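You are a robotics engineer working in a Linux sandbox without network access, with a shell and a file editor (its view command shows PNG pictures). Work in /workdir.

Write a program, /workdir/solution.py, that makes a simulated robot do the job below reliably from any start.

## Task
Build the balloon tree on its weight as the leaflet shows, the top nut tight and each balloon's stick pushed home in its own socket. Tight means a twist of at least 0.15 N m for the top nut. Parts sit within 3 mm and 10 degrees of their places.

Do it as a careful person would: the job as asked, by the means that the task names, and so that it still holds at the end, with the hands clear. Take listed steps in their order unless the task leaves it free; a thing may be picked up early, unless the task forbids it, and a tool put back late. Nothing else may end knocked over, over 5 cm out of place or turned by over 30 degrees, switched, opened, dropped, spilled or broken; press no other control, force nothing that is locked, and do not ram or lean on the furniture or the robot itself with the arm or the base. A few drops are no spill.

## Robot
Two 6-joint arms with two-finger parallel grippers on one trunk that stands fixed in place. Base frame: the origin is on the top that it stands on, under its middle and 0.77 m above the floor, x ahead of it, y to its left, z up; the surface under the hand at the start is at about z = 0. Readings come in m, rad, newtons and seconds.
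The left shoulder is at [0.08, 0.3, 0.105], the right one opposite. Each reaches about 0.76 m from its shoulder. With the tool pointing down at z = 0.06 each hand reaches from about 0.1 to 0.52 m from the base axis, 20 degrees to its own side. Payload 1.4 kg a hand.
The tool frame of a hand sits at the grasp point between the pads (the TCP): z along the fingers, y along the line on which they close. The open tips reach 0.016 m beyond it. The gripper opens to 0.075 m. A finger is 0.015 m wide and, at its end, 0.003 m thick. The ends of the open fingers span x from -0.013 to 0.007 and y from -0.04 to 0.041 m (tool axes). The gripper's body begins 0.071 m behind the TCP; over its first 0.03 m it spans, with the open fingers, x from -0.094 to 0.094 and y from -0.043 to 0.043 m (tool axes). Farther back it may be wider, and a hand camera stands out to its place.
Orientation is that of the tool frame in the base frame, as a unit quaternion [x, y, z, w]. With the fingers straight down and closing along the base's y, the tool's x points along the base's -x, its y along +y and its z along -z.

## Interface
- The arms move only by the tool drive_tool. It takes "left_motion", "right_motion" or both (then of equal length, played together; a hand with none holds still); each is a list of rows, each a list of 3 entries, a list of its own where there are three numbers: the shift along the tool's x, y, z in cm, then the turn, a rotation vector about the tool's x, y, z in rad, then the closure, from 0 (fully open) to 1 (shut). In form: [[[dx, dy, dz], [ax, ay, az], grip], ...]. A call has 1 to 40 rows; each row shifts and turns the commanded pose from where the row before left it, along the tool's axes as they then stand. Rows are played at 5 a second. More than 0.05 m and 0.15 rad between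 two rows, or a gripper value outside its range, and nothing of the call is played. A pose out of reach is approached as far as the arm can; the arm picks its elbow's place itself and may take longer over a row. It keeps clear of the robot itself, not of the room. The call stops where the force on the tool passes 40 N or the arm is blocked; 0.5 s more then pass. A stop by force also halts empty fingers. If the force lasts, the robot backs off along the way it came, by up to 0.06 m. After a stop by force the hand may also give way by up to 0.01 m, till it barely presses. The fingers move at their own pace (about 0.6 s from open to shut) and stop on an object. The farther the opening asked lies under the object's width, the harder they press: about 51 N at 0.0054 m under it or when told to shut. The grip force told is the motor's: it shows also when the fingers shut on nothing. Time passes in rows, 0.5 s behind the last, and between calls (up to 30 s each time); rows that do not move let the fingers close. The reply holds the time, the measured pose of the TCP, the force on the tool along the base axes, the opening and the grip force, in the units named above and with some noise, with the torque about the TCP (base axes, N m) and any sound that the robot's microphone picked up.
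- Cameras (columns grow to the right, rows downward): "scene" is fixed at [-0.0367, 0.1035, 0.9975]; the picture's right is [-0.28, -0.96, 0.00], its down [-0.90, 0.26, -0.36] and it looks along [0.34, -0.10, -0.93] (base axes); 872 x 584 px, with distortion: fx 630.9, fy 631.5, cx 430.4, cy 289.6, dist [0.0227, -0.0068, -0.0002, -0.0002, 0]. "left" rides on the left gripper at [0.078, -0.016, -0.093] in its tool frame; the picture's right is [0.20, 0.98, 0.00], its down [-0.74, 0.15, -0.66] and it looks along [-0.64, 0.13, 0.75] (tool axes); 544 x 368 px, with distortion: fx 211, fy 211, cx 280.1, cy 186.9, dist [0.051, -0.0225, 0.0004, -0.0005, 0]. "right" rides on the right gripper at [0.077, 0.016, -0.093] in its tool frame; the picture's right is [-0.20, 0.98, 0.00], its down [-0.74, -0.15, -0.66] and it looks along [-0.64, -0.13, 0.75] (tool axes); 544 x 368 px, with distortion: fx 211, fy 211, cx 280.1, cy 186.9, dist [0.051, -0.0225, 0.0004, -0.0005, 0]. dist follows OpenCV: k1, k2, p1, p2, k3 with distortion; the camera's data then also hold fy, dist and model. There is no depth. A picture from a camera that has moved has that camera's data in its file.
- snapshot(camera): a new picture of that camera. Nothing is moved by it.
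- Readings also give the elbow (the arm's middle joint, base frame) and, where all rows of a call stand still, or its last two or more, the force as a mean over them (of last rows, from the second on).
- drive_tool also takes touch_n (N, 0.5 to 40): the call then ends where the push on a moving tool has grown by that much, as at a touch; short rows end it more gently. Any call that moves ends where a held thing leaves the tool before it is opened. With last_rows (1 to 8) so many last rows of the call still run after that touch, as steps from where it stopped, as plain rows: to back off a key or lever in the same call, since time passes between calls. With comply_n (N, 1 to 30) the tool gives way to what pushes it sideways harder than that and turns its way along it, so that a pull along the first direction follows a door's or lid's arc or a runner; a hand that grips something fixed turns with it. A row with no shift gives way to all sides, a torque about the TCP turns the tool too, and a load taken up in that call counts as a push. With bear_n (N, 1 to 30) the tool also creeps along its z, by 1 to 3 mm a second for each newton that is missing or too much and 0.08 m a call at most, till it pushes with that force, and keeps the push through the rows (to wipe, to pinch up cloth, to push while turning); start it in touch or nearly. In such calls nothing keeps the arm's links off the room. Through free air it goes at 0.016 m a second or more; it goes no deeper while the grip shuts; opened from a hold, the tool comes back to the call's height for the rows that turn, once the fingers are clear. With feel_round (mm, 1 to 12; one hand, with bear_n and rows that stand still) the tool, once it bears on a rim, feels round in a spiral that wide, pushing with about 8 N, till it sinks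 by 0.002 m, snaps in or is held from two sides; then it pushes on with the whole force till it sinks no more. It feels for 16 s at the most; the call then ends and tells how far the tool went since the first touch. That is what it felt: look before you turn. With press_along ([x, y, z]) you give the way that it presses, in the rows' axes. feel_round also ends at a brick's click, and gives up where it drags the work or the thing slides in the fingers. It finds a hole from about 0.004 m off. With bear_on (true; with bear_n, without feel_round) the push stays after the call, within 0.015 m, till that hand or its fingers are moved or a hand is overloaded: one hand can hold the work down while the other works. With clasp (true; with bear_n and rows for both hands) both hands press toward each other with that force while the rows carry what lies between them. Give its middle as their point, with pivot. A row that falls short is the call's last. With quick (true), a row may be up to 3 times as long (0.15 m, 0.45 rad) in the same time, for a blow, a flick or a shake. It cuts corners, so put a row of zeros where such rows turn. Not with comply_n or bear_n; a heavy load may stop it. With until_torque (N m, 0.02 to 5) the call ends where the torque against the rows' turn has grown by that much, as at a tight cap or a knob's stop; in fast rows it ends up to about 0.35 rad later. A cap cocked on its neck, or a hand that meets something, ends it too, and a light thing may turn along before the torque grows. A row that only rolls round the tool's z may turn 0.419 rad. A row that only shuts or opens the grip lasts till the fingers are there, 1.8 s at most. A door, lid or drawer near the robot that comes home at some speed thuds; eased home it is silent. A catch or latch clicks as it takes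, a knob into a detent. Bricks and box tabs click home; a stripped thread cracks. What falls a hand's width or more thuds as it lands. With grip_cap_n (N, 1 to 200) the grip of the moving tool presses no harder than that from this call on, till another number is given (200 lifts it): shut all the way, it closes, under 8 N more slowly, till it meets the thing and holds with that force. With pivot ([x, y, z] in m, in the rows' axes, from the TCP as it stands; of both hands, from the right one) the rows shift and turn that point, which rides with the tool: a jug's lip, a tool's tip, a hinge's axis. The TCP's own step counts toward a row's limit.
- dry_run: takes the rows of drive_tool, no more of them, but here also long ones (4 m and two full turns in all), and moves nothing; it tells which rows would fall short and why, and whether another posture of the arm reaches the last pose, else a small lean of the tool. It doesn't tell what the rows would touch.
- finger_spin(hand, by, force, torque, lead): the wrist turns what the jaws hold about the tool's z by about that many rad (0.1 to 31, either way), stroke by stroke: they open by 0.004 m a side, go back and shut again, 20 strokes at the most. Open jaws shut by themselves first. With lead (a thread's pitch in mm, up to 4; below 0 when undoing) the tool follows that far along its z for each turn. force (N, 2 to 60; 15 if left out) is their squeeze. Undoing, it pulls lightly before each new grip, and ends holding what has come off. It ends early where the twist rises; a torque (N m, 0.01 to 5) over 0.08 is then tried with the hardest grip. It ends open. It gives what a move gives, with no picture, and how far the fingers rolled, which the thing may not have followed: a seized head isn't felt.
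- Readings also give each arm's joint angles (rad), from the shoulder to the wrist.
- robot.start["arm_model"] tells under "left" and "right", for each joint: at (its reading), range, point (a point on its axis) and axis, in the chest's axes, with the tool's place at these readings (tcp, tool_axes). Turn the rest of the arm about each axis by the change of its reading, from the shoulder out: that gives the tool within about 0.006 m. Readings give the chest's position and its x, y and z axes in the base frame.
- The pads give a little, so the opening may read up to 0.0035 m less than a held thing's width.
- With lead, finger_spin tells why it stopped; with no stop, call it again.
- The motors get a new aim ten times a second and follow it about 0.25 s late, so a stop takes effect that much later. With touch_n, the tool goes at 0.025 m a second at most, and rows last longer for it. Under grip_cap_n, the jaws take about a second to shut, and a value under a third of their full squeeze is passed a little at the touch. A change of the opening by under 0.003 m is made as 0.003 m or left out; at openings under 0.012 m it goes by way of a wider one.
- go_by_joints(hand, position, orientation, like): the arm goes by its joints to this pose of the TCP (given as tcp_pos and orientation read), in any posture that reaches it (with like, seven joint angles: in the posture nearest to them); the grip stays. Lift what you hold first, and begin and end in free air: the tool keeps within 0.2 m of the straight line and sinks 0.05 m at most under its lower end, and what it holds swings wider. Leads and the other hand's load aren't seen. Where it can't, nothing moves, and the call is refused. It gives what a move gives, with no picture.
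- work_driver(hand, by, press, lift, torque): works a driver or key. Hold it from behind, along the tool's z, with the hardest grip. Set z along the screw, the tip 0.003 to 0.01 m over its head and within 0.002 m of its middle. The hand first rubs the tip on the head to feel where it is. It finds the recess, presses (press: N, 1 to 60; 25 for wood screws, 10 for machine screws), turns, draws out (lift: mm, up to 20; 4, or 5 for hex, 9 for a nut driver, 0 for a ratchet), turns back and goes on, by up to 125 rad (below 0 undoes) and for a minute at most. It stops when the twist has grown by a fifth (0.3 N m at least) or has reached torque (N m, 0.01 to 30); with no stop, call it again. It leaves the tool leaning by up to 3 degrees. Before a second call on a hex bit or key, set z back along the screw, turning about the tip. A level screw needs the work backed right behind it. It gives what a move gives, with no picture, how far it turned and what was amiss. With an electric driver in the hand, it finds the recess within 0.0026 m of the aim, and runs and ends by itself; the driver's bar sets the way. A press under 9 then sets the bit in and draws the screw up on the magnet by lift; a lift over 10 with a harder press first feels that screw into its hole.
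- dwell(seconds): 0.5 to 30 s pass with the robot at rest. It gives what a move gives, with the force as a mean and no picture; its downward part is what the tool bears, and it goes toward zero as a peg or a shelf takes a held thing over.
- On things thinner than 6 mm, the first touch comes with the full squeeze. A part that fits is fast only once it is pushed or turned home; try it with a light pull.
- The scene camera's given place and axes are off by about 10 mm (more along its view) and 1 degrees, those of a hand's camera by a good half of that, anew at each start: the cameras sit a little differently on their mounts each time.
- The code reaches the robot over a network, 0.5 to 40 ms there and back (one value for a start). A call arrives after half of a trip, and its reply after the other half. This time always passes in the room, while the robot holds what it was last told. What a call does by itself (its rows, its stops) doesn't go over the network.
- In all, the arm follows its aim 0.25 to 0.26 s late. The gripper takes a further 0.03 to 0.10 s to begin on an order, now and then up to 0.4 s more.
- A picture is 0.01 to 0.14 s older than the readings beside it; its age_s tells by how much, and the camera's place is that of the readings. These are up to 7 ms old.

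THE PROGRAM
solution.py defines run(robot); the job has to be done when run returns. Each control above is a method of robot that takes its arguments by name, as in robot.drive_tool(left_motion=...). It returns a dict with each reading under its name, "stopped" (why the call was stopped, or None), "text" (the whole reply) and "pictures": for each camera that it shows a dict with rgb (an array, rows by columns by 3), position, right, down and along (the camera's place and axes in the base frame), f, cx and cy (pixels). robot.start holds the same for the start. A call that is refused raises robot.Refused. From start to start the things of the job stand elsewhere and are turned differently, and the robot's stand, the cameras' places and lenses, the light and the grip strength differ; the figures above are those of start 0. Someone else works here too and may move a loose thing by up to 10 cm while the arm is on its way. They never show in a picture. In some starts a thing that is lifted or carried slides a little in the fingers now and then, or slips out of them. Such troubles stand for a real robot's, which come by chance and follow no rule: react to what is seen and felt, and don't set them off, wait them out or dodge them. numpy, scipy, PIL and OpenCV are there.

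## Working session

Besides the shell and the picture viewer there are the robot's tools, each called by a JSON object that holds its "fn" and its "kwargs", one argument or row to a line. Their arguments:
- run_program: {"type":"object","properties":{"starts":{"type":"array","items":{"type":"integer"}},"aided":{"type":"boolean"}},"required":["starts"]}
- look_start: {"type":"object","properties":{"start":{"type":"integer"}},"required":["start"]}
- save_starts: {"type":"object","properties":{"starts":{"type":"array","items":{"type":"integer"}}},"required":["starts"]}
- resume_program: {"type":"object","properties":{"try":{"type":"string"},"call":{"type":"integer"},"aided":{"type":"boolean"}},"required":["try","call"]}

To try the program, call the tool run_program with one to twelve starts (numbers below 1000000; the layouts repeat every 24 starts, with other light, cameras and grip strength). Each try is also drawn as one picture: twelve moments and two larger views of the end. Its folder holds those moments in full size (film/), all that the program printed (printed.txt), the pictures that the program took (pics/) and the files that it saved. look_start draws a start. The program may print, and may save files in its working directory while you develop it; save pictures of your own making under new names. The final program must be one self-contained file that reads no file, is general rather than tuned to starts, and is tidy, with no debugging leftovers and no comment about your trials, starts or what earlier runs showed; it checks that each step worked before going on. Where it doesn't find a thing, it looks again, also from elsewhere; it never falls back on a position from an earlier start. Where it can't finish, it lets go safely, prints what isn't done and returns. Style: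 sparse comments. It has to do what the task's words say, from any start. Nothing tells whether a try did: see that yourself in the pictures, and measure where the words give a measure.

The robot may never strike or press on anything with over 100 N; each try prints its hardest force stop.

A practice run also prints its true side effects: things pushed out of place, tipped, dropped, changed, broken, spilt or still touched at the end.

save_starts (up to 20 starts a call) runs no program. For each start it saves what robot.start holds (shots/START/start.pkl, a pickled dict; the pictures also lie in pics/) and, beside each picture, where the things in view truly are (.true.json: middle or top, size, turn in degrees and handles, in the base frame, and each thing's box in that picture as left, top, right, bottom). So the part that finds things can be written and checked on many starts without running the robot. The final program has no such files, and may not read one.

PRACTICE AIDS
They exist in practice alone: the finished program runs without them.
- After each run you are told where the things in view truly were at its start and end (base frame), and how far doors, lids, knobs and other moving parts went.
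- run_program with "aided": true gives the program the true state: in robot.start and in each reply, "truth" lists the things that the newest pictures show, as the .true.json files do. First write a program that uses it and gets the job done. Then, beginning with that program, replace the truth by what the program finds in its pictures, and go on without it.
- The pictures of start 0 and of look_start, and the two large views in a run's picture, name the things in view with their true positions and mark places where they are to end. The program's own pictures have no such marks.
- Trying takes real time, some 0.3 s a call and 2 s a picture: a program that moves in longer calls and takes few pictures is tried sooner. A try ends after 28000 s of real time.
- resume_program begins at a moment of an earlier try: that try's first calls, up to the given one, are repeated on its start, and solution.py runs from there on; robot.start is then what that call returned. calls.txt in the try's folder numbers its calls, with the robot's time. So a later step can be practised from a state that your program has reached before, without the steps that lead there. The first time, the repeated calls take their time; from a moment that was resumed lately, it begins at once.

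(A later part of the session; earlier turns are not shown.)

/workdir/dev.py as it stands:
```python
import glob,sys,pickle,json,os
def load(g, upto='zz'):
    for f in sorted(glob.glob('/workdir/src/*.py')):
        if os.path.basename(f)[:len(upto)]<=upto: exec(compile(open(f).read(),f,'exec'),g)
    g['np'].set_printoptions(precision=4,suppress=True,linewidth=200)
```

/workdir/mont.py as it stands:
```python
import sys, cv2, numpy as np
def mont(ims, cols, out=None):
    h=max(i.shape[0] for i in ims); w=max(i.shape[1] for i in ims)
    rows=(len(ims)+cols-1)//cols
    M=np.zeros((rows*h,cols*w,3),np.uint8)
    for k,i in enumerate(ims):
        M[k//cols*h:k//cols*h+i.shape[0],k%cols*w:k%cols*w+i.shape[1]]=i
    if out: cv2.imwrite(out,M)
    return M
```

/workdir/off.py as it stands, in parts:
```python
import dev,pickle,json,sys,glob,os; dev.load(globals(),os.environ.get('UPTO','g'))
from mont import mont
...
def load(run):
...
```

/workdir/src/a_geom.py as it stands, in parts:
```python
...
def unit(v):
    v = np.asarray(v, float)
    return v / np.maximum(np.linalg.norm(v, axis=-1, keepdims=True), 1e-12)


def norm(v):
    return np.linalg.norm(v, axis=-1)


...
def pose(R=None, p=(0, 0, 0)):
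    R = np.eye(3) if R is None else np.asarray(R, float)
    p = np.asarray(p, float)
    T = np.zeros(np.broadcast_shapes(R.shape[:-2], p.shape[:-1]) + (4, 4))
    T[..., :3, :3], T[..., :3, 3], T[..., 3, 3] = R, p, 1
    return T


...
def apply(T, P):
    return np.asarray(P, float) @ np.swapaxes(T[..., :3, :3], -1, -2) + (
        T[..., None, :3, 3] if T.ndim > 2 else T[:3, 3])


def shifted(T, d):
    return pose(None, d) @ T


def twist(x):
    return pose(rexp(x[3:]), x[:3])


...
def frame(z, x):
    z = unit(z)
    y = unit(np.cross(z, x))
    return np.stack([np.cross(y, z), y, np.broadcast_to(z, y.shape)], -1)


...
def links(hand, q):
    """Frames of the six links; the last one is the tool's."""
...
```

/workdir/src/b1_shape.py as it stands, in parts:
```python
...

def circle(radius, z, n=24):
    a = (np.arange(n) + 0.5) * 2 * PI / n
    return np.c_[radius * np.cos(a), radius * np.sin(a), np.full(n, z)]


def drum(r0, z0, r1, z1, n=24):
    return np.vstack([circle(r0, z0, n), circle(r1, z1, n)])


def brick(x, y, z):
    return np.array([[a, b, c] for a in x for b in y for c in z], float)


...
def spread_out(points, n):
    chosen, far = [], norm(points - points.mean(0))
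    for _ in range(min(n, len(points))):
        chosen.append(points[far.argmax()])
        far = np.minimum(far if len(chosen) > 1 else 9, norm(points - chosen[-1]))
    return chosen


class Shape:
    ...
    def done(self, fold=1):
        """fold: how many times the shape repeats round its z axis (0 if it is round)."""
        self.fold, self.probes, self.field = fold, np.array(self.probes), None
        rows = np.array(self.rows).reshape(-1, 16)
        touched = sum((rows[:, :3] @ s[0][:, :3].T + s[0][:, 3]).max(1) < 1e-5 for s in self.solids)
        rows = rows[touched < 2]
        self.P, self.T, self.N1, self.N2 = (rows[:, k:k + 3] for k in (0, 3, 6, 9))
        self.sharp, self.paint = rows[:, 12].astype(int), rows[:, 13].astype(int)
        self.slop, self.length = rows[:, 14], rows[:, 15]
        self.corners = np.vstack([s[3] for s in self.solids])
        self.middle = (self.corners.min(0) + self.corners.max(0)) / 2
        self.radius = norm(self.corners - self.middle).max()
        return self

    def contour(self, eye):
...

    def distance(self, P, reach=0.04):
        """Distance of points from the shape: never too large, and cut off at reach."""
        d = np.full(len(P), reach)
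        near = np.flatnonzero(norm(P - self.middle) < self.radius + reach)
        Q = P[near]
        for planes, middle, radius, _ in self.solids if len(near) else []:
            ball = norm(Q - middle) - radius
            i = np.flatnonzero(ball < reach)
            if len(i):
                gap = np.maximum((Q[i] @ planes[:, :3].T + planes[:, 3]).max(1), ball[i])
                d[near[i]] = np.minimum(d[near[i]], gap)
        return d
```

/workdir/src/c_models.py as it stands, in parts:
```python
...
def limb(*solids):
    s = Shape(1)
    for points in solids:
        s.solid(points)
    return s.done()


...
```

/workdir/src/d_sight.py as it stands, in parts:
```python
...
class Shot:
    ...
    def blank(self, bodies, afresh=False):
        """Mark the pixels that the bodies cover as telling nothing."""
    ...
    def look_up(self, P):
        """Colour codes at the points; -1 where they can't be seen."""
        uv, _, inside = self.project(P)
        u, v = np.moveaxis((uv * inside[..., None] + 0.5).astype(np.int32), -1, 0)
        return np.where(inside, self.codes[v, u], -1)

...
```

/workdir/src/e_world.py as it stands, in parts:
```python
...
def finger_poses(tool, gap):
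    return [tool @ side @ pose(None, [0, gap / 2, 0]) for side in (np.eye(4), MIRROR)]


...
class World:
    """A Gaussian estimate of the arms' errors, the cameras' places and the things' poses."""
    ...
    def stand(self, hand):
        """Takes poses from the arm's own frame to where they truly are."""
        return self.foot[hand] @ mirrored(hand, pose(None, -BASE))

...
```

```bash
cd /workdir && python3 - <<'EOF'
s=open('src/b1_shape.py').read()
a=s.index("    def distance(self")
s=s[:a]+'''    def depth(self, P):
        return np.min([(P @ planes[:, :3].T + planes[:, 3]).max(-1) for planes, *_ in self.solids], 0)

    def distance(self, P):
        """Distance of points from the shape: hardly ever too large, and cut off at FAR."""
        d = np.full(len(P), FAR)
        near = np.flatnonzero(((P > self.low) & (P < self.high)).all(1))
        if sum(len(s[0]) for s in self.solids) < 45:
            d[near] = self.depth(P[near])
        elif len(near):
            if self.field is None:
                axes = [np.arange(a, b + CELL, CELL) for a, b in zip(self.low, self.high)]
                self.field = np.array([self.depth(sheet) for sheet in np.stack(np.meshgrid(*axes, indexing='ij'), -1)])
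            d[near] = ndimage.map_coordinates(self.field, (P[near] - self.low).T / CELL, order=1, mode='nearest')
        return np.minimum(d, FAR)
'''
s=s.replace("""        self.radius = norm(self.corners - self.middle).max()
""","""        self.radius = norm(self.corners - self.middle).max()
        self.low, self.high = self.corners.min(0) - FAR, self.corners.max(0) + FAR
""")
s=s.replace("def circle(radius","FAR, CELL = 0.075, 0.003\n\n\ndef circle(radius",1)
open('src/b1_shape.py','w').write(s)
EOF
cat > src/g_room.py <<'EOF'


# ---------------------------------------------------------------- keeping clear of things

def beads(a, b, n, radius):
    return np.c_[np.linspace(a, b, n), np.full(n, radius)]


def finger_beads():
    corners = np.array([s[3] for s in FINGER.solids], object)
    cuts = [(0.016, -0.005, 0.003), (0.011, -0.009, 0.003), (0.006, -0.013, 0.0037), (0, -0.018, 0.0045), (-0.006, -0.023, 0.006),
            (-0.013, -0.028, 0.008), (-0.021, -0.033, 0.0105), (-0.03, -0.04, 0.014), (-0.04, -0.047, 0.019), (-0.05, -0.058, 0.022)]
    out = []
    for z, back, thick in cuts:
        r = min(thick, 0.008) / 2
        out.append(beads([0.007 - r, r, min(z, 0.016 - r)], [back + 0.002, r, min(z, 0.016 - r)], 2 + int(-back / 0.014), r))
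        if thick > 0.01:
            out.append([[0.007 - r, thick - r, z, r], [back / 2, thick * 0.7 - r, z, r]])
    return np.vstack(out)


FINGER_BEADS = finger_beads()
HAND_BEADS = np.vstack([beads([x, -0.048, -0.076], [x, 0.048, -0.076], 5, 0.014) for x in (0.002, -0.025, -0.055, -0.082)]
                       + [beads([-0.044, 0, -0.105], [-0.044, 0, -0.166], 3, 0.036)])
CAMERA_BEADS = np.vstack([beads([0.01, 0.005, -0.125], [0.062, 0.014, -0.108], 4, 0.011), [[0.084, 0.017, -0.101, 0.019]]])
LINK_BEADS = {1: beads([0, 0, 0.02], [0, 0, 0.264], 6, 0.046),
              2: np.vstack([beads([-0.06, 0, 0.07], [-0.06, 0, 0.21], 4, 0.038), [[-0.055, 0, 0.01, 0.052]]]),
              3: np.vstack([[[0, 0, 0, 0.04]], beads([-0.06, 0, 0.025], [-0.06, 0, 0.074], 2, 0.038)])}
FIXTURES = [(limb(drum(0.055, 0, 0.055, 0.09, 8) + [0.03, 0, 0], drum(0.03, 0, 0.03, 0.7, 8) + [0.01, 0, 0]), np.eye(4)),
            (limb(brick((-0.1, 0.7), (-0.95, -0.63), (0, 0.4))), np.eye(4)),
            (limb(brick((0.72, 1), (-1, 1), (0, 1))), np.eye(4))] + [
            (limb(brick((0.02, 0.1), (y - 0.102, y + 0.102), (0, 0.02))), np.eye(4)) for y in (-0.3, 0.3)]


def shape_beads(shape):
    if not hasattr(shape, 'beads'):
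        P = np.array(spread_out(np.vstack([shape.corners, shape.P]), 70))
        shape.beads = np.c_[P, np.zeros(len(P))]
    return shape.beads


def tool_beads(hand, gap, load=None):
    """Spheres (x, y, z, radius) that fill the hand and its load, in the tool's frame."""
    finger = FINGER_BEADS + [0, gap / 2, 0, 0]
    parts = [finger, finger * [1, -1, 1, 1], HAND_BEADS, CAMERA_BEADS * [1, -1 if hand == 'left' else 1, 1, 1]]
    if load is not None:
        shape, T = load
        parts.append(np.c_[apply(T, shape_beads(shape)[:, :3]), shape_beads(shape)[:, 3]])
    return np.vstack(parts)


def arm_bodies(frames, gap):
    return [(FINGER, T) for T in finger_poses(frames[5], gap)] + [(PALM, frames[5])] + list(zip(LINKS, frames))


def clearance_of(P, radius, bodies, table=True):
    """The least distance from each set of spheres to the bodies and the table."""
    flat = P.reshape(-1, 3)
    d = np.minimum(flat[:, 2], FAR) if table else np.full(len(flat), FAR)
    low, high = flat.min(0), flat.max(0)
    for shape, T in bodies:
        corners = apply(T, shape.corners)
        a, b = corners.min(0) - FAR, corners.max(0) + FAR
        if (a < high).all() and (b > low).all():
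            i = np.flatnonzero((flat[:, 1] > a[1]) & (flat[:, 1] < b[1]) & (flat[:, 0] > a[0]) & (flat[:, 0] < b[0]) & (flat[:, 2] < b[2]))
            d[i] = np.minimum(d[i], shape.distance((flat[i] - T[:3, 3]) @ T[:3, :3]))
    return (d.reshape(P.shape[:-1]) - radius).min(-1)


def posture_margin(hand, q):
    """How far (rad, roughly) a posture is from the joints' ends and from folding onto itself."""
    reach = 0.02 + UPPER * np.sin(q[..., 1]) + (ry(q[..., 1] + q[..., 2]) @ FOREARM)[..., 0] + WRIST * np.sin(q[..., 1:4].sum(-1))
    ends = np.minimum(q - Q_LOW, Q_HIGH - q).min(-1)
    return np.min([ends, 4 * (reach - 0.11), 2.6 - q[..., 2], q[..., 2] - 0.5, 1.35 - np.abs(q[..., 4] - PI / 2)], 0)


class Room:
    """The obstacles for one arm; joint angles here are the true ones, not the readings."""

    def __init__(self, hand, stand, bodies, gap, load=None):
        self.hand, self.stand, self.bodies = hand, stand, bodies + FIXTURES
        self.beads = tool_beads(hand, gap, load)

    def solve(self, T):
        q, slack = ik(self.hand, inv(self.stand) @ T)
        return q, np.minimum(posture_margin(self.hand, q), np.where(slack < 0, slack, 9))

    def tool(self, q):
        return self.stand @ fk(self.hand, q)

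    def clearance(self, q):
        q = np.atleast_2d(q)
        if not len(q):
            return np.zeros(0)
        frames = [self.stand @ F for F in links(self.hand, q)]
        hand = apply(frames[5], self.beads[:, :3])
        P = np.concatenate([hand] + [apply(frames[k], b[:, :3]) for k, b in LINK_BEADS.items()], 1)
        radius = np.concatenate([self.beads[:, 3]] + [b[:, 3] + 0.004 for b in LINK_BEADS.values()])
        own = clearance_of((hand - frames[1][:, None, :3, 3]) @ frames[1][:, :3, :3], self.beads[:, 3], [(LINKS[1], np.eye(4))], False)
        base = (norm(hand[..., :2] - frames[0][:, None, :2, 3]) - self.beads[:, 3]).min(1) - 0.06
        return np.min([clearance_of(P, radius, self.bodies), own - 0.01, base], 0)

    def passable(self, a, b, ends, margin):
        """Whether the straight way in joint space is free; near the ends of the trip it may be as tight as they are."""
        q = np.linspace(a, b, int(np.abs(b - a).max() / 0.04) + 2)
        need = np.full(len(q), margin)
        room = np.full(len(q), 0.06)
        for end, clear in ends:
            away = np.abs(q - end).max(1)
            need = np.minimum(need, clear - 0.002 + 0.04 * away)
            room = np.minimum(room, posture_margin(self.hand, end) - 0.02 + 0.3 * away)
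        if (posture_margin(self.hand, q) < room).any():
            return False
        return all((self.clearance(q[k]) >= need[k]).all() for k in (slice(2, None, 5), slice(None)))

    def route(self, start, goal, margin=0.02):
        """Waypoints from start to goal (two trees grown toward each other), or None."""
        ends = list(zip((start, goal), self.clearance([start, goal])))

        def free(a, b):
            return self.passable(a, b, ends, margin)

        if free(start, goal):
            return [start, goal]
        trees = [[[start]], [[goal]]]
        for k in range(260):
            mine, other = trees[k % 2], trees[1 - k % 2]
            if k < 24:
                root = mine[0][0]
                lift = shifted(self.tool(root), RNG.normal(size=3) * 0.025 + [0, 0, 0.05]) @ twist(RNG.normal(size=6) * [0, 0, 0.02, 0.1, 0.15, 0.1] - [0, 0, 0.02, 0, 0.1, 0])
                aim = self.solve(lift)[0]
            else:
                aim = start + RNG.random(6) * (goal - start) + RNG.normal(size=6) * [0.3, 0.3, 0.4, 0.4, 0.4, 0.5] - [0, 0.15, 0.15, 0, 0, 0]
            path = min(mine, key=lambda p: norm(p[-1] - aim))
            aim = path[-1] + (aim - path[-1]) * min(1, 0.7 / norm(aim - path[-1]))
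            if posture_margin(self.hand, aim) < 0.06 or not free(path[-1], aim):
                continue
            mine.append(path + [aim])
            for back in sorted(other, key=lambda p: norm(p[-1] - aim))[:2]:
                if free(aim, back[-1]):
                    way = (mine[-1] + back[::-1])[::-1 if k % 2 else 1]
                    short = [0]
                    while short[-1] < len(way) - 1:
                        short.append(next(j for j in range(len(way) - 1, short[-1], -1) if j == short[-1] + 1 or free(way[short[-1]], way[j])))
                    return [way[j] for j in short]
        return None
EOF
sed -i '/corners = np.array(\[s\[3\] for s in FINGER.solids\], object)/d' src/g_room.py
cat > t15.py <<'EOF'
from off import *
start,shots=load('009_start3'); w=World(start); h='left'
keep=[(limb(brick((.12,.53),(-.3,.55),(0,.15))),np.eye(4)),(limb([[x,y,z] for y in(-.5,.3) for x,z in((.47,0),(.62,.27),(.8,0),(.8,.27))]),np.eye(4)),(limb(brick((0,1),(-.3,-.03),(0,1))),np.eye(4))]
room=Room(h,w.stand(h),keep,.075); rng=np.random.default_rng(1)
q=rng.uniform([-.9,-.7,.7,0,.5,-1.95],[1.3,.9,2.3,1.45,2.6,1.95],(40000,6)); q=q[posture_margin(h,q)>.08]
C=room.tool(q)@w.mount[h]; d=C[:,:3,:3]@unit([0,-.4,1]); q=q[(d[:,2]<-.5)&(C[:,2,3]<.36)]; t=time.time(); q=q[room.clearance(q)>.035][:2500]; print(len(q),time.time()-t)
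s=[x for x in shots if x.camera==h][0]
P=brick(np.arange(.1,.52,.03),np.arange(-.12,.7,.03),(.02,)); wt=np.where((P[:,1]<.47)&(P[:,0]>.15),1,.25)*np.where(P[:,1]<.03,.6,1)
P2=brick(np.arange(.19,.45,.05),np.arange(.15,.4,.05),(.11,)); P=np.vstack([P,P2]); wt=np.r_[wt,np.full(len(P2),2)]
Q=[];Dv=[]
s.C=w.mount[h]; s.bodies=[(FINGER,T) for T in finger_poses(np.eye(4),.075)]+[(PALM,np.eye(4))]; s.blank([],True)
for x in q:
    T=room.tool(x); vis=s.look_up(apply(inv(T),P))>=0; v=(T@w.mount[h])[:3,3]-P; dd=norm(v)
    Q.append(vis*np.minimum(1,.24/dd)**1.5*np.clip(v[:,2]/dd/.6,0,1)); Dv.append(v/dd[:,None])
Q=np.array(Q);Dv=np.array(Dv)
def gain(sel):
    nov=np.ones_like(Q); got=0
    for j in sel: nov*=1-Q[j]*np.exp((np.sum(Dv*Dv[j],-1)-1)/.08)*.9; got=got+Q[j]
    g=(Q*nov*wt/(1+got)**1.2).sum(1)
    for j in sel: g*=1-.5*np.exp(-norm((q-q[j])*[1.5,1.5,1.5,1,1,.5])**2/.5)
    return g
sel=[]
for k in range(9): sel.append(gain(sel).argmax())
for it in range(18): sel.pop(0); sel.append(gain(sel).argmax())
import itertools
home=room.solve(pose(ry(PI-.6),[.36,.33,.27]))[0]; print('home',home,room.clearance(home)); V=np.vstack([home,q[sel]]); Dm=np.abs(V[:,None]-V).max(-1)
for i in range(10):
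    for j in range(i):
        if not room.passable(V[i],V[j],[],.03): Dm[i,j]=Dm[j,i]=Dm[i,j]+3
best=min(itertools.permutations(range(1,10)),key=lambda p:Dm[0,p[0]]+Dm[p[-1],0]+sum(Dm[a,b] for a,b in zip(p,p[1:])))
print(V[list(best)].round(2).tolist(),[round(Dm[a,b],1) for a,b in zip((0,)+best,best+(0,))]); print((Q[sel][:,:-len(P2)]>.15).sum(0).reshape(14,-1)[::-2,::-1])
EOF
sed -i "s/'UPTO','g'/'UPTO','z'/" off.py; time python3 t15.py
```

```text
0 0.62516188621521Traceback (most recent call last):
  File "/workdir/t15.py", line 23, in <module>
    for k in range(9): sel.append(gain(sel).argmax())
                                  ~~~~^^^^^
  File "/workdir/t15.py", line 19, in gain
    g=(Q*nov*wt/(1+got)**1.2).sum(1)
       ~~~~~^~~
ValueError: operands could not be broadcast together with shapes (0,) (450,) 

real	0m1.210s
user	0m1.410s
sys	0m0.264s
```

```bash
cd /workdir; ls -la; wc -l src/*.py
```

```text
total 1796
drwxr-xr-x  9 agent agent    4096 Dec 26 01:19 .
drwxr-xr-x 22 root  root     4096 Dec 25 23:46 ..
drwxr-xr-x  2 agent agent    4096 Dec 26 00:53 __pycache__
-rw-r--r--  1 agent agent  149325 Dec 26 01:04 cams.pkl
-rw-r--r--  1 agent agent 1520039 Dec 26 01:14 colours.pkl
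-rw-r--r--  1 agent agent    1035 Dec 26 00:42 crop.py
-rw-r--r--  1 agent agent     269 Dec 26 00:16 dev.py
-rw-r--r--  1 agent agent    1016 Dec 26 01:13 dim.json
-rw-r--r--  1 agent agent    6351 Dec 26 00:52 exp0.py
-rw-r--r--  1 agent agent    1323 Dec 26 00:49 fing.py
-rw-r--r--  1 agent agent    2115 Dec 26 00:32 fit1.py
-rw-r--r--  1 agent agent     766 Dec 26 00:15 kin0.py
-rw-r--r--  1 agent agent     351 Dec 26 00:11 mont.py
-rw-r--r--  1 agent agent    5316 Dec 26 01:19 off.py
drwxr-xr-x  2 agent agent    4096 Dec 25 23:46 pics
drwxr-xr-x 18 agent agent    4096 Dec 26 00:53 runs
-rw-r--r--  1 agent agent    4356 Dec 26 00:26 sfm.py
drwxr-xr-x 42 agent agent    4096 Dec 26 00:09 shots
-rw-r--r--  1 agent agent    2904 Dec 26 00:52 solution.py
drwxr-xr-x  2 agent agent    4096 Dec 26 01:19 src
drwxr-xr-x  3 agent agent    4096 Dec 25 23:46 start0
-rw-r--r--  1 agent agent     599 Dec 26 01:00 t1.py
-rw-r--r--  1 agent agent    2472 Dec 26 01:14 t10.py
-rw-r--r--  1 agent agent    1213 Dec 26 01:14 t11.py
-rw-r--r--  1 agent agent     725 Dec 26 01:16 t12.py
-rw-r--r--  1 agent agent    1494 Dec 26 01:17 t13.py
-rw-r--r--  1 agent agent    1196 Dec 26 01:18 t14.py
-rw-r--r--  1 agent agent    2197 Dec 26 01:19 t15.py
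-rw-r--r--  1 agent agent     955 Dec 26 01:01 t2.py
-rw-r--r--  1 agent agent     836 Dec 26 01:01 t3.py
-rw-r--r--  1 agent agent    1238 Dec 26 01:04 t4.py
-rw-r--r--  1 agent agent    1828 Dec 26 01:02 t5.py
-rw-r--r--  1 agent agent    1009 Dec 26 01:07 t6.py
-rw-r--r--  1 agent agent    1142 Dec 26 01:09 t7.py
-rw-r--r--  1 agent agent    1650 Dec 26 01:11 t8.py
-rw-r--r--  1 agent agent    1584 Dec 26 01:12 t9.py
-rw-r--r--  1 agent agent     256 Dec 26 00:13 truth.py
drwxr-xr-x  2 agent agent    4096 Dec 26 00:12 v
  176 src/a_geom.py
   43 src/b0_paint.py
  140 src/b1_shape.py
  153 src/c_models.py
  162 src/d_sight.py
  181 src/e_world.py
  239 src/f_find.py
  145 src/g_room.py
 1239 total
```

```bash
cd /workdir; cat dev.py; cat src/a_geom.py; cat src/b1_shape.py
```

```text
import glob,sys,pickle,json,os
def load(g, upto='zz'):
    for f in sorted(glob.glob('/workdir/src/*.py')):
        if os.path.basename(f)[:len(upto)]<=upto: exec(compile(open(f).read(),f,'exec'),g)
    g['np'].set_printoptions(precision=4,suppress=True,linewidth=200)
import time

import cv2
import numpy as np
from scipy import ndimage, optimize
from scipy.spatial import ConvexHull
from scipy.spatial.transform import Rotation

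PI = np.pi
EX, EY, EZ = np.eye(3)


# ---------------------------------------------------------------- geometry

def unit(v):
    v = np.asarray(v, float)
    return v / np.maximum(np.linalg.norm(v, axis=-1, keepdims=True), 1e-12)


def norm(v):
    return np.linalg.norm(v, axis=-1)


def wrap(a, period=2 * PI):
    return (a + period / 2) % period - period / 2


def axis_turn(k, a):
    a = np.asarray(a, float)
    R = np.zeros(a.shape + (3, 3))
    i, j = (k + 1) % 3, (k + 2) % 3
    R[..., k, k] = 1
    R[..., i, i] = R[..., j, j] = np.cos(a)
    R[..., j, i] = np.sin(a)
    R[..., i, j] = -R[..., j, i]
    return R


def rx(a):
    return axis_turn(0, a)


def ry(a):
    return axis_turn(1, a)


def rz(a):
    return axis_turn(2, a)


def rexp(v):
    return cv2.Rodrigues(np.asarray(v, float).reshape(3, 1))[0]


def rlog(R):
    return Rotation.from_matrix(R).as_rotvec()


def pose(R=None, p=(0, 0, 0)):
    R = np.eye(3) if R is None else np.asarray(R, float)
    p = np.asarray(p, float)
    T = np.zeros(np.broadcast_shapes(R.shape[:-2], p.shape[:-1]) + (4, 4))
    T[..., :3, :3], T[..., :3, 3], T[..., 3, 3] = R, p, 1
    return T


def inv(T):
    Rt = np.swapaxes(T[..., :3, :3], -1, -2)
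    return pose(Rt, -(Rt @ T[..., :3, 3:])[..., 0])


def apply(T, P):
    return np.asarray(P, float) @ np.swapaxes(T[..., :3, :3], -1, -2) + (
        T[..., None, :3, 3] if T.ndim > 2 else T[:3, 3])


def shifted(T, d):
    return pose(None, d) @ T


def twist(x):
    return pose(rexp(x[3:]), x[:3])


def untwist(T):
    return np.r_[T[:3, 3], rlog(T[:3, :3])]


def frame(z, x):
    z = unit(z)
    y = unit(np.cross(z, x))
    return np.stack([np.cross(y, z), y, np.broadcast_to(z, y.shape)], -1)


def swing(a, b):
    """The shortest rotation that takes direction a to direction b."""
    n = np.cross(unit(a), unit(b))
    return rexp(unit(n) * np.arctan2(norm(n), unit(a) @ unit(b)))


def angle(a, b):
    return np.arccos(np.clip(np.sum(unit(a) * unit(b), -1), -1, 1))


def heading(v):
    return np.arctan2(v[..., 1], v[..., 0])


def blend(A, B, s):
    w = rlog(A[:3, :3].T @ B[:3, :3])
    return pose(A[:3, :3] @ rexp(w * s), A[:3, 3] + s * (B[:3, 3] - A[:3, 3]))


# ---------------------------------------------------------------- arm kinematics

BASE = np.array([0.06, -0.3, 0.105])
UPPER, FOREARM, WRIST = 0.264, np.array([-0.06, 0, 0.245]), 0.074
TCP = np.array([0.044, 0, 0.1663])
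Q_LOW = np.array([-2.583, -1.536, 0.035, -1.536, 0.035, -2.059])
Q_HIGH = np.array([3.019, 2.059, 3.054, 1.536, 3.107, 2.059])
MIRROR = np.diag([1., -1, 1, 1])


def mirrored(hand, T):
    return MIRROR @ T @ MIRROR if hand == 'left' else T


def links(hand, q):
    """Frames of the six links; the last one is the tool's."""
    q = np.asarray(q, float)
    R1 = rz(q[..., 0])
    R2 = R1 @ ry(q[..., 1])
    R3 = R2 @ ry(q[..., 2])
    R4 = R3 @ ry(q[..., 3])
    R5 = R4 @ rx(q[..., 4] - PI / 2)
    R6 = R5 @ rz(q[..., 5])
    p2 = BASE + 0.02 * R1[..., 0]
    p3 = p2 + UPPER * R2[..., 2]
    p4 = p3 + R3 @ FOREARM
    p5 = p4 + WRIST * R4[..., 2]
    chain = zip((R1, R2, R3, R4, R5, R6), (BASE, p2, p3, p4, p5, p5 + R6 @ TCP))
    return [mirrored(hand, pose(R, p)) for R, p in chain]


def fk(hand, q):
    return links(hand, q)[5]


def ik(hand, T):
    """Joint angles for tool poses, and how far (rad) they stay inside their ranges."""
    T = mirrored(hand, T)
    R = T[..., :3, :3]
    w = T[..., :3, 3] - R @ TCP - BASE
    q1 = heading(w)
    L = rz(-q1) @ R
    side = -np.arcsin(np.clip(L[..., 1, 2], -1, 1))
    pitch = wrap(np.arctan2(L[..., 0, 2], L[..., 2, 2]) - 2) + 2
    M = rx(-side) @ ry(-pitch) @ L
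    q6 = np.arctan2(M[..., 1, 0], M[..., 0, 0])
    r = np.hypot(w[..., 0], w[..., 1]) - 0.02 - WRIST * np.sin(pitch)
    z = w[..., 2] - WRIST * np.cos(pitch)
    fore = norm(FOREARM)
    c = (r * r + z * z - UPPER ** 2 - fore ** 2) / (2 * UPPER * fore)
    bend = np.arccos(np.clip(c, -1, 1))
    q2 = np.arctan2(r, z) - np.arctan2(fore * np.sin(bend), UPPER + fore * np.cos(bend))
    q3 = bend + np.arctan2(-FOREARM[0], FOREARM[2])
    q = np.stack([q1, q2, q3, pitch - q2 - q3, side + PI / 2, q6], -1)
    slack = np.minimum(q - Q_LOW, Q_HIGH - q).min(-1)
    return q, np.minimum(slack, np.minimum(bend - 0.25, 1 - c))


def jacobian(hand, q):
    """Shift and turn of the tool (base axes) for each joint."""
    T = fk(hand, np.vstack([q, q + 1e-5 * np.eye(6)]))
    turn = Rotation.from_matrix(T[1:, :3, :3] @ T[0, :3, :3].T).as_rotvec()
    return np.hstack([T[1:, :3, 3] - T[0, :3, 3], turn]).T / 1e-5


# ---------------------------------------------------------------- solid models

FAR, CELL = 0.075, 0.003


def circle(radius, z, n=24):
    a = (np.arange(n) + 0.5) * 2 * PI / n
    return np.c_[radius * np.cos(a), radius * np.sin(a), np.full(n, z)]


def drum(r0, z0, r1, z1, n=24):
    return np.vstack([circle(r0, z0, n), circle(r1, z1, n)])


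def brick(x, y, z):
    return np.array([[a, b, c] for a in x for b in y for c in z], float)


def square(half, z):
    return circle(half * np.sqrt(2), z, 4)


def spread_out(points, n):
    chosen, far = [], norm(points - points.mean(0))
    for _ in range(min(n, len(points))):
        chosen.append(points[far.argmax()])
        far = np.minimum(far if len(chosen) > 1 else 9, norm(points - chosen[-1]))
    return chosen


class Shape:
    """A union of convex solids, with sample points on every edge that a picture can show."""

    def __init__(self, step):
        self.step, self.solids, self.rows, self.probes = step, [], [], []

    def edge(self, a, b, n1, n2, sharp, paint, slop):
        length = norm(b - a)
        n = max(1, int(round(length / self.step)))
        for s in (np.arange(n) + 0.5) / n:
            self.rows.append(np.r_[a + s * (b - a), (b - a) / length, n1, n2,
                                   sharp, PAINTS.index(paint), slop, length / n])

    def probe(self, points, normal, paint):
        """Points at which a picture should show the paint."""
        self.probes += [np.r_[p, normal, PAINTS.index(paint)] for p in points]
        return self

    def solid(self, points, paint=None, slop=1e-4, creases=True, at=np.eye(4), probes=12):
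        points = apply(at, points)
        hull = ConvexHull(points)
        planes = hull.equations[np.unique(hull.equations.round(5), axis=0, return_index=True)[1]]
        corners = points[hull.vertices]
        middle = (corners.min(0) + corners.max(0)) / 2
        self.solids.append((planes, middle, norm(corners - middle).max(), corners))
        for p in spread_out(corners, probes if paint else 0):
            inward = unit(corners.mean(0) - p)
            self.probe([p + inward * (0.002 + 2 * slop)], -inward, paint)
        for i, others in enumerate(hull.neighbors if paint else []):
            for k, j in enumerate(others):
                n1, n2 = hull.equations[i, :3], hull.equations[j, :3]
                if j > i and n1 @ n2 < 0.99999:
                    a, b = points[np.delete(hull.simplices[i], k)]
                    self.edge(a, b, n1, n2, creases and n1 @ n2 < 0.6, paint, slop)
        return self

    def outline(self, points, normal, paint, closed=True, slop=1e-4, at=np.eye(4)):
        """A hole's rim or a printed line; the paint lies to the right, seen against the normal."""
        points, normal = apply(at, points), at[:3, :3] @ normal
        ends = np.roll(points, -1, 0) if closed else points[1:]
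        for a, b in zip(points, ends):
            self.edge(a, b, normal, normal, 2, paint, slop)
        return self

    def done(self, fold=1):
        """fold: how many times the shape repeats round its z axis (0 if it is round)."""
        self.fold, self.probes, self.field = fold, np.array(self.probes), None
        rows = np.array(self.rows).reshape(-1, 16)
        touched = sum((rows[:, :3] @ s[0][:, :3].T + s[0][:, 3]).max(1) < 1e-5 for s in self.solids)
        rows = rows[touched < 2]
        self.P, self.T, self.N1, self.N2 = (rows[:, k:k + 3] for k in (0, 3, 6, 9))
        self.sharp, self.paint = rows[:, 12].astype(int), rows[:, 13].astype(int)
        self.slop, self.length = rows[:, 14], rows[:, 15]
        self.corners = np.vstack([s[3] for s in self.solids])
        self.middle = (self.corners.min(0) + self.corners.max(0)) / 2
        self.radius = norm(self.corners - self.middle).max()
        self.low, self.high = self.corners.min(0) - FAR, self.corners.max(0) + FAR
        return self

    def contour(self, eye):
        """Edge samples that face the eye, and for each the side on which its paint lies."""
        to_eye = unit(eye - self.P)
        f1, f2 = np.sum(self.N1 * to_eye, 1), np.sum(self.N2 * to_eye, 1)
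        rim = (f1 > 0) != (f2 > 0)
        crease = (self.sharp > 0) & (np.minimum(f1, f2) > 0.12)
        i = np.flatnonzero(rim | crease)
        outward = np.where(self.sharp[i, None] == 2, np.cross(self.N1[i], self.T[i]),
                           self.N1[i] + self.N2[i])
        return i, outward, rim[i] | (self.sharp[i] == 2)

    def hides(self, eye, P, grow=-2e-4):
        """Whether the lines from the eye to the points pass through the shape."""
        hit = np.zeros(len(P), bool)
        D = P - eye
        DD = np.sum(D * D, 1)

        def passing(middle, radius):
            s = np.clip(D @ (middle - eye) / DD, 0, 1)
            return norm(eye + s[:, None] * D - middle) < radius + max(grow, 0)

        if not passing(self.middle, self.radius).any():
            return hit
        for planes, middle, radius, _ in self.solids:
            i = np.flatnonzero(passing(middle, radius) & ~hit)
            if len(i):
                height = planes[:, :3] @ eye + planes[:, 3] - grow
                rate = D[i] @ planes[:, :3].T
                s = -height / np.where(np.abs(rate) < 1e-12, 1e-12, rate)
                enter = np.where(rate < 0, s, 0).max(1)
                leave = np.where(rate >= 0, s, 1).min(1)
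                hit[i] = np.maximum(enter, 0) < np.minimum(leave, 1)
        return hit

    def depth(self, P):
        return np.min([(P @ planes[:, :3].T + planes[:, 3]).max(-1) for planes, *_ in self.solids], 0)

    def distance(self, P):
        """Distance of points from the shape: hardly ever too large, and cut off at FAR."""
        d = np.full(len(P), FAR)
        near = np.flatnonzero(((P > self.low) & (P < self.high)).all(1))
        if sum(len(s[0]) for s in self.solids) < 45:
            d[near] = self.depth(P[near])
        elif len(near):
            if self.field is None:
                axes = [np.arange(a, b + CELL, CELL) for a, b in zip(self.low, self.high)]
                self.field = np.array([self.depth(sheet) for sheet in np.stack(np.meshgrid(*axes, indexing='ij'), -1)])
            d[near] = ndimage.map_coordinates(self.field, (P[near] - self.low).T / CELL, order=1, mode='nearest')
        return np.minimum(d, FAR)
```

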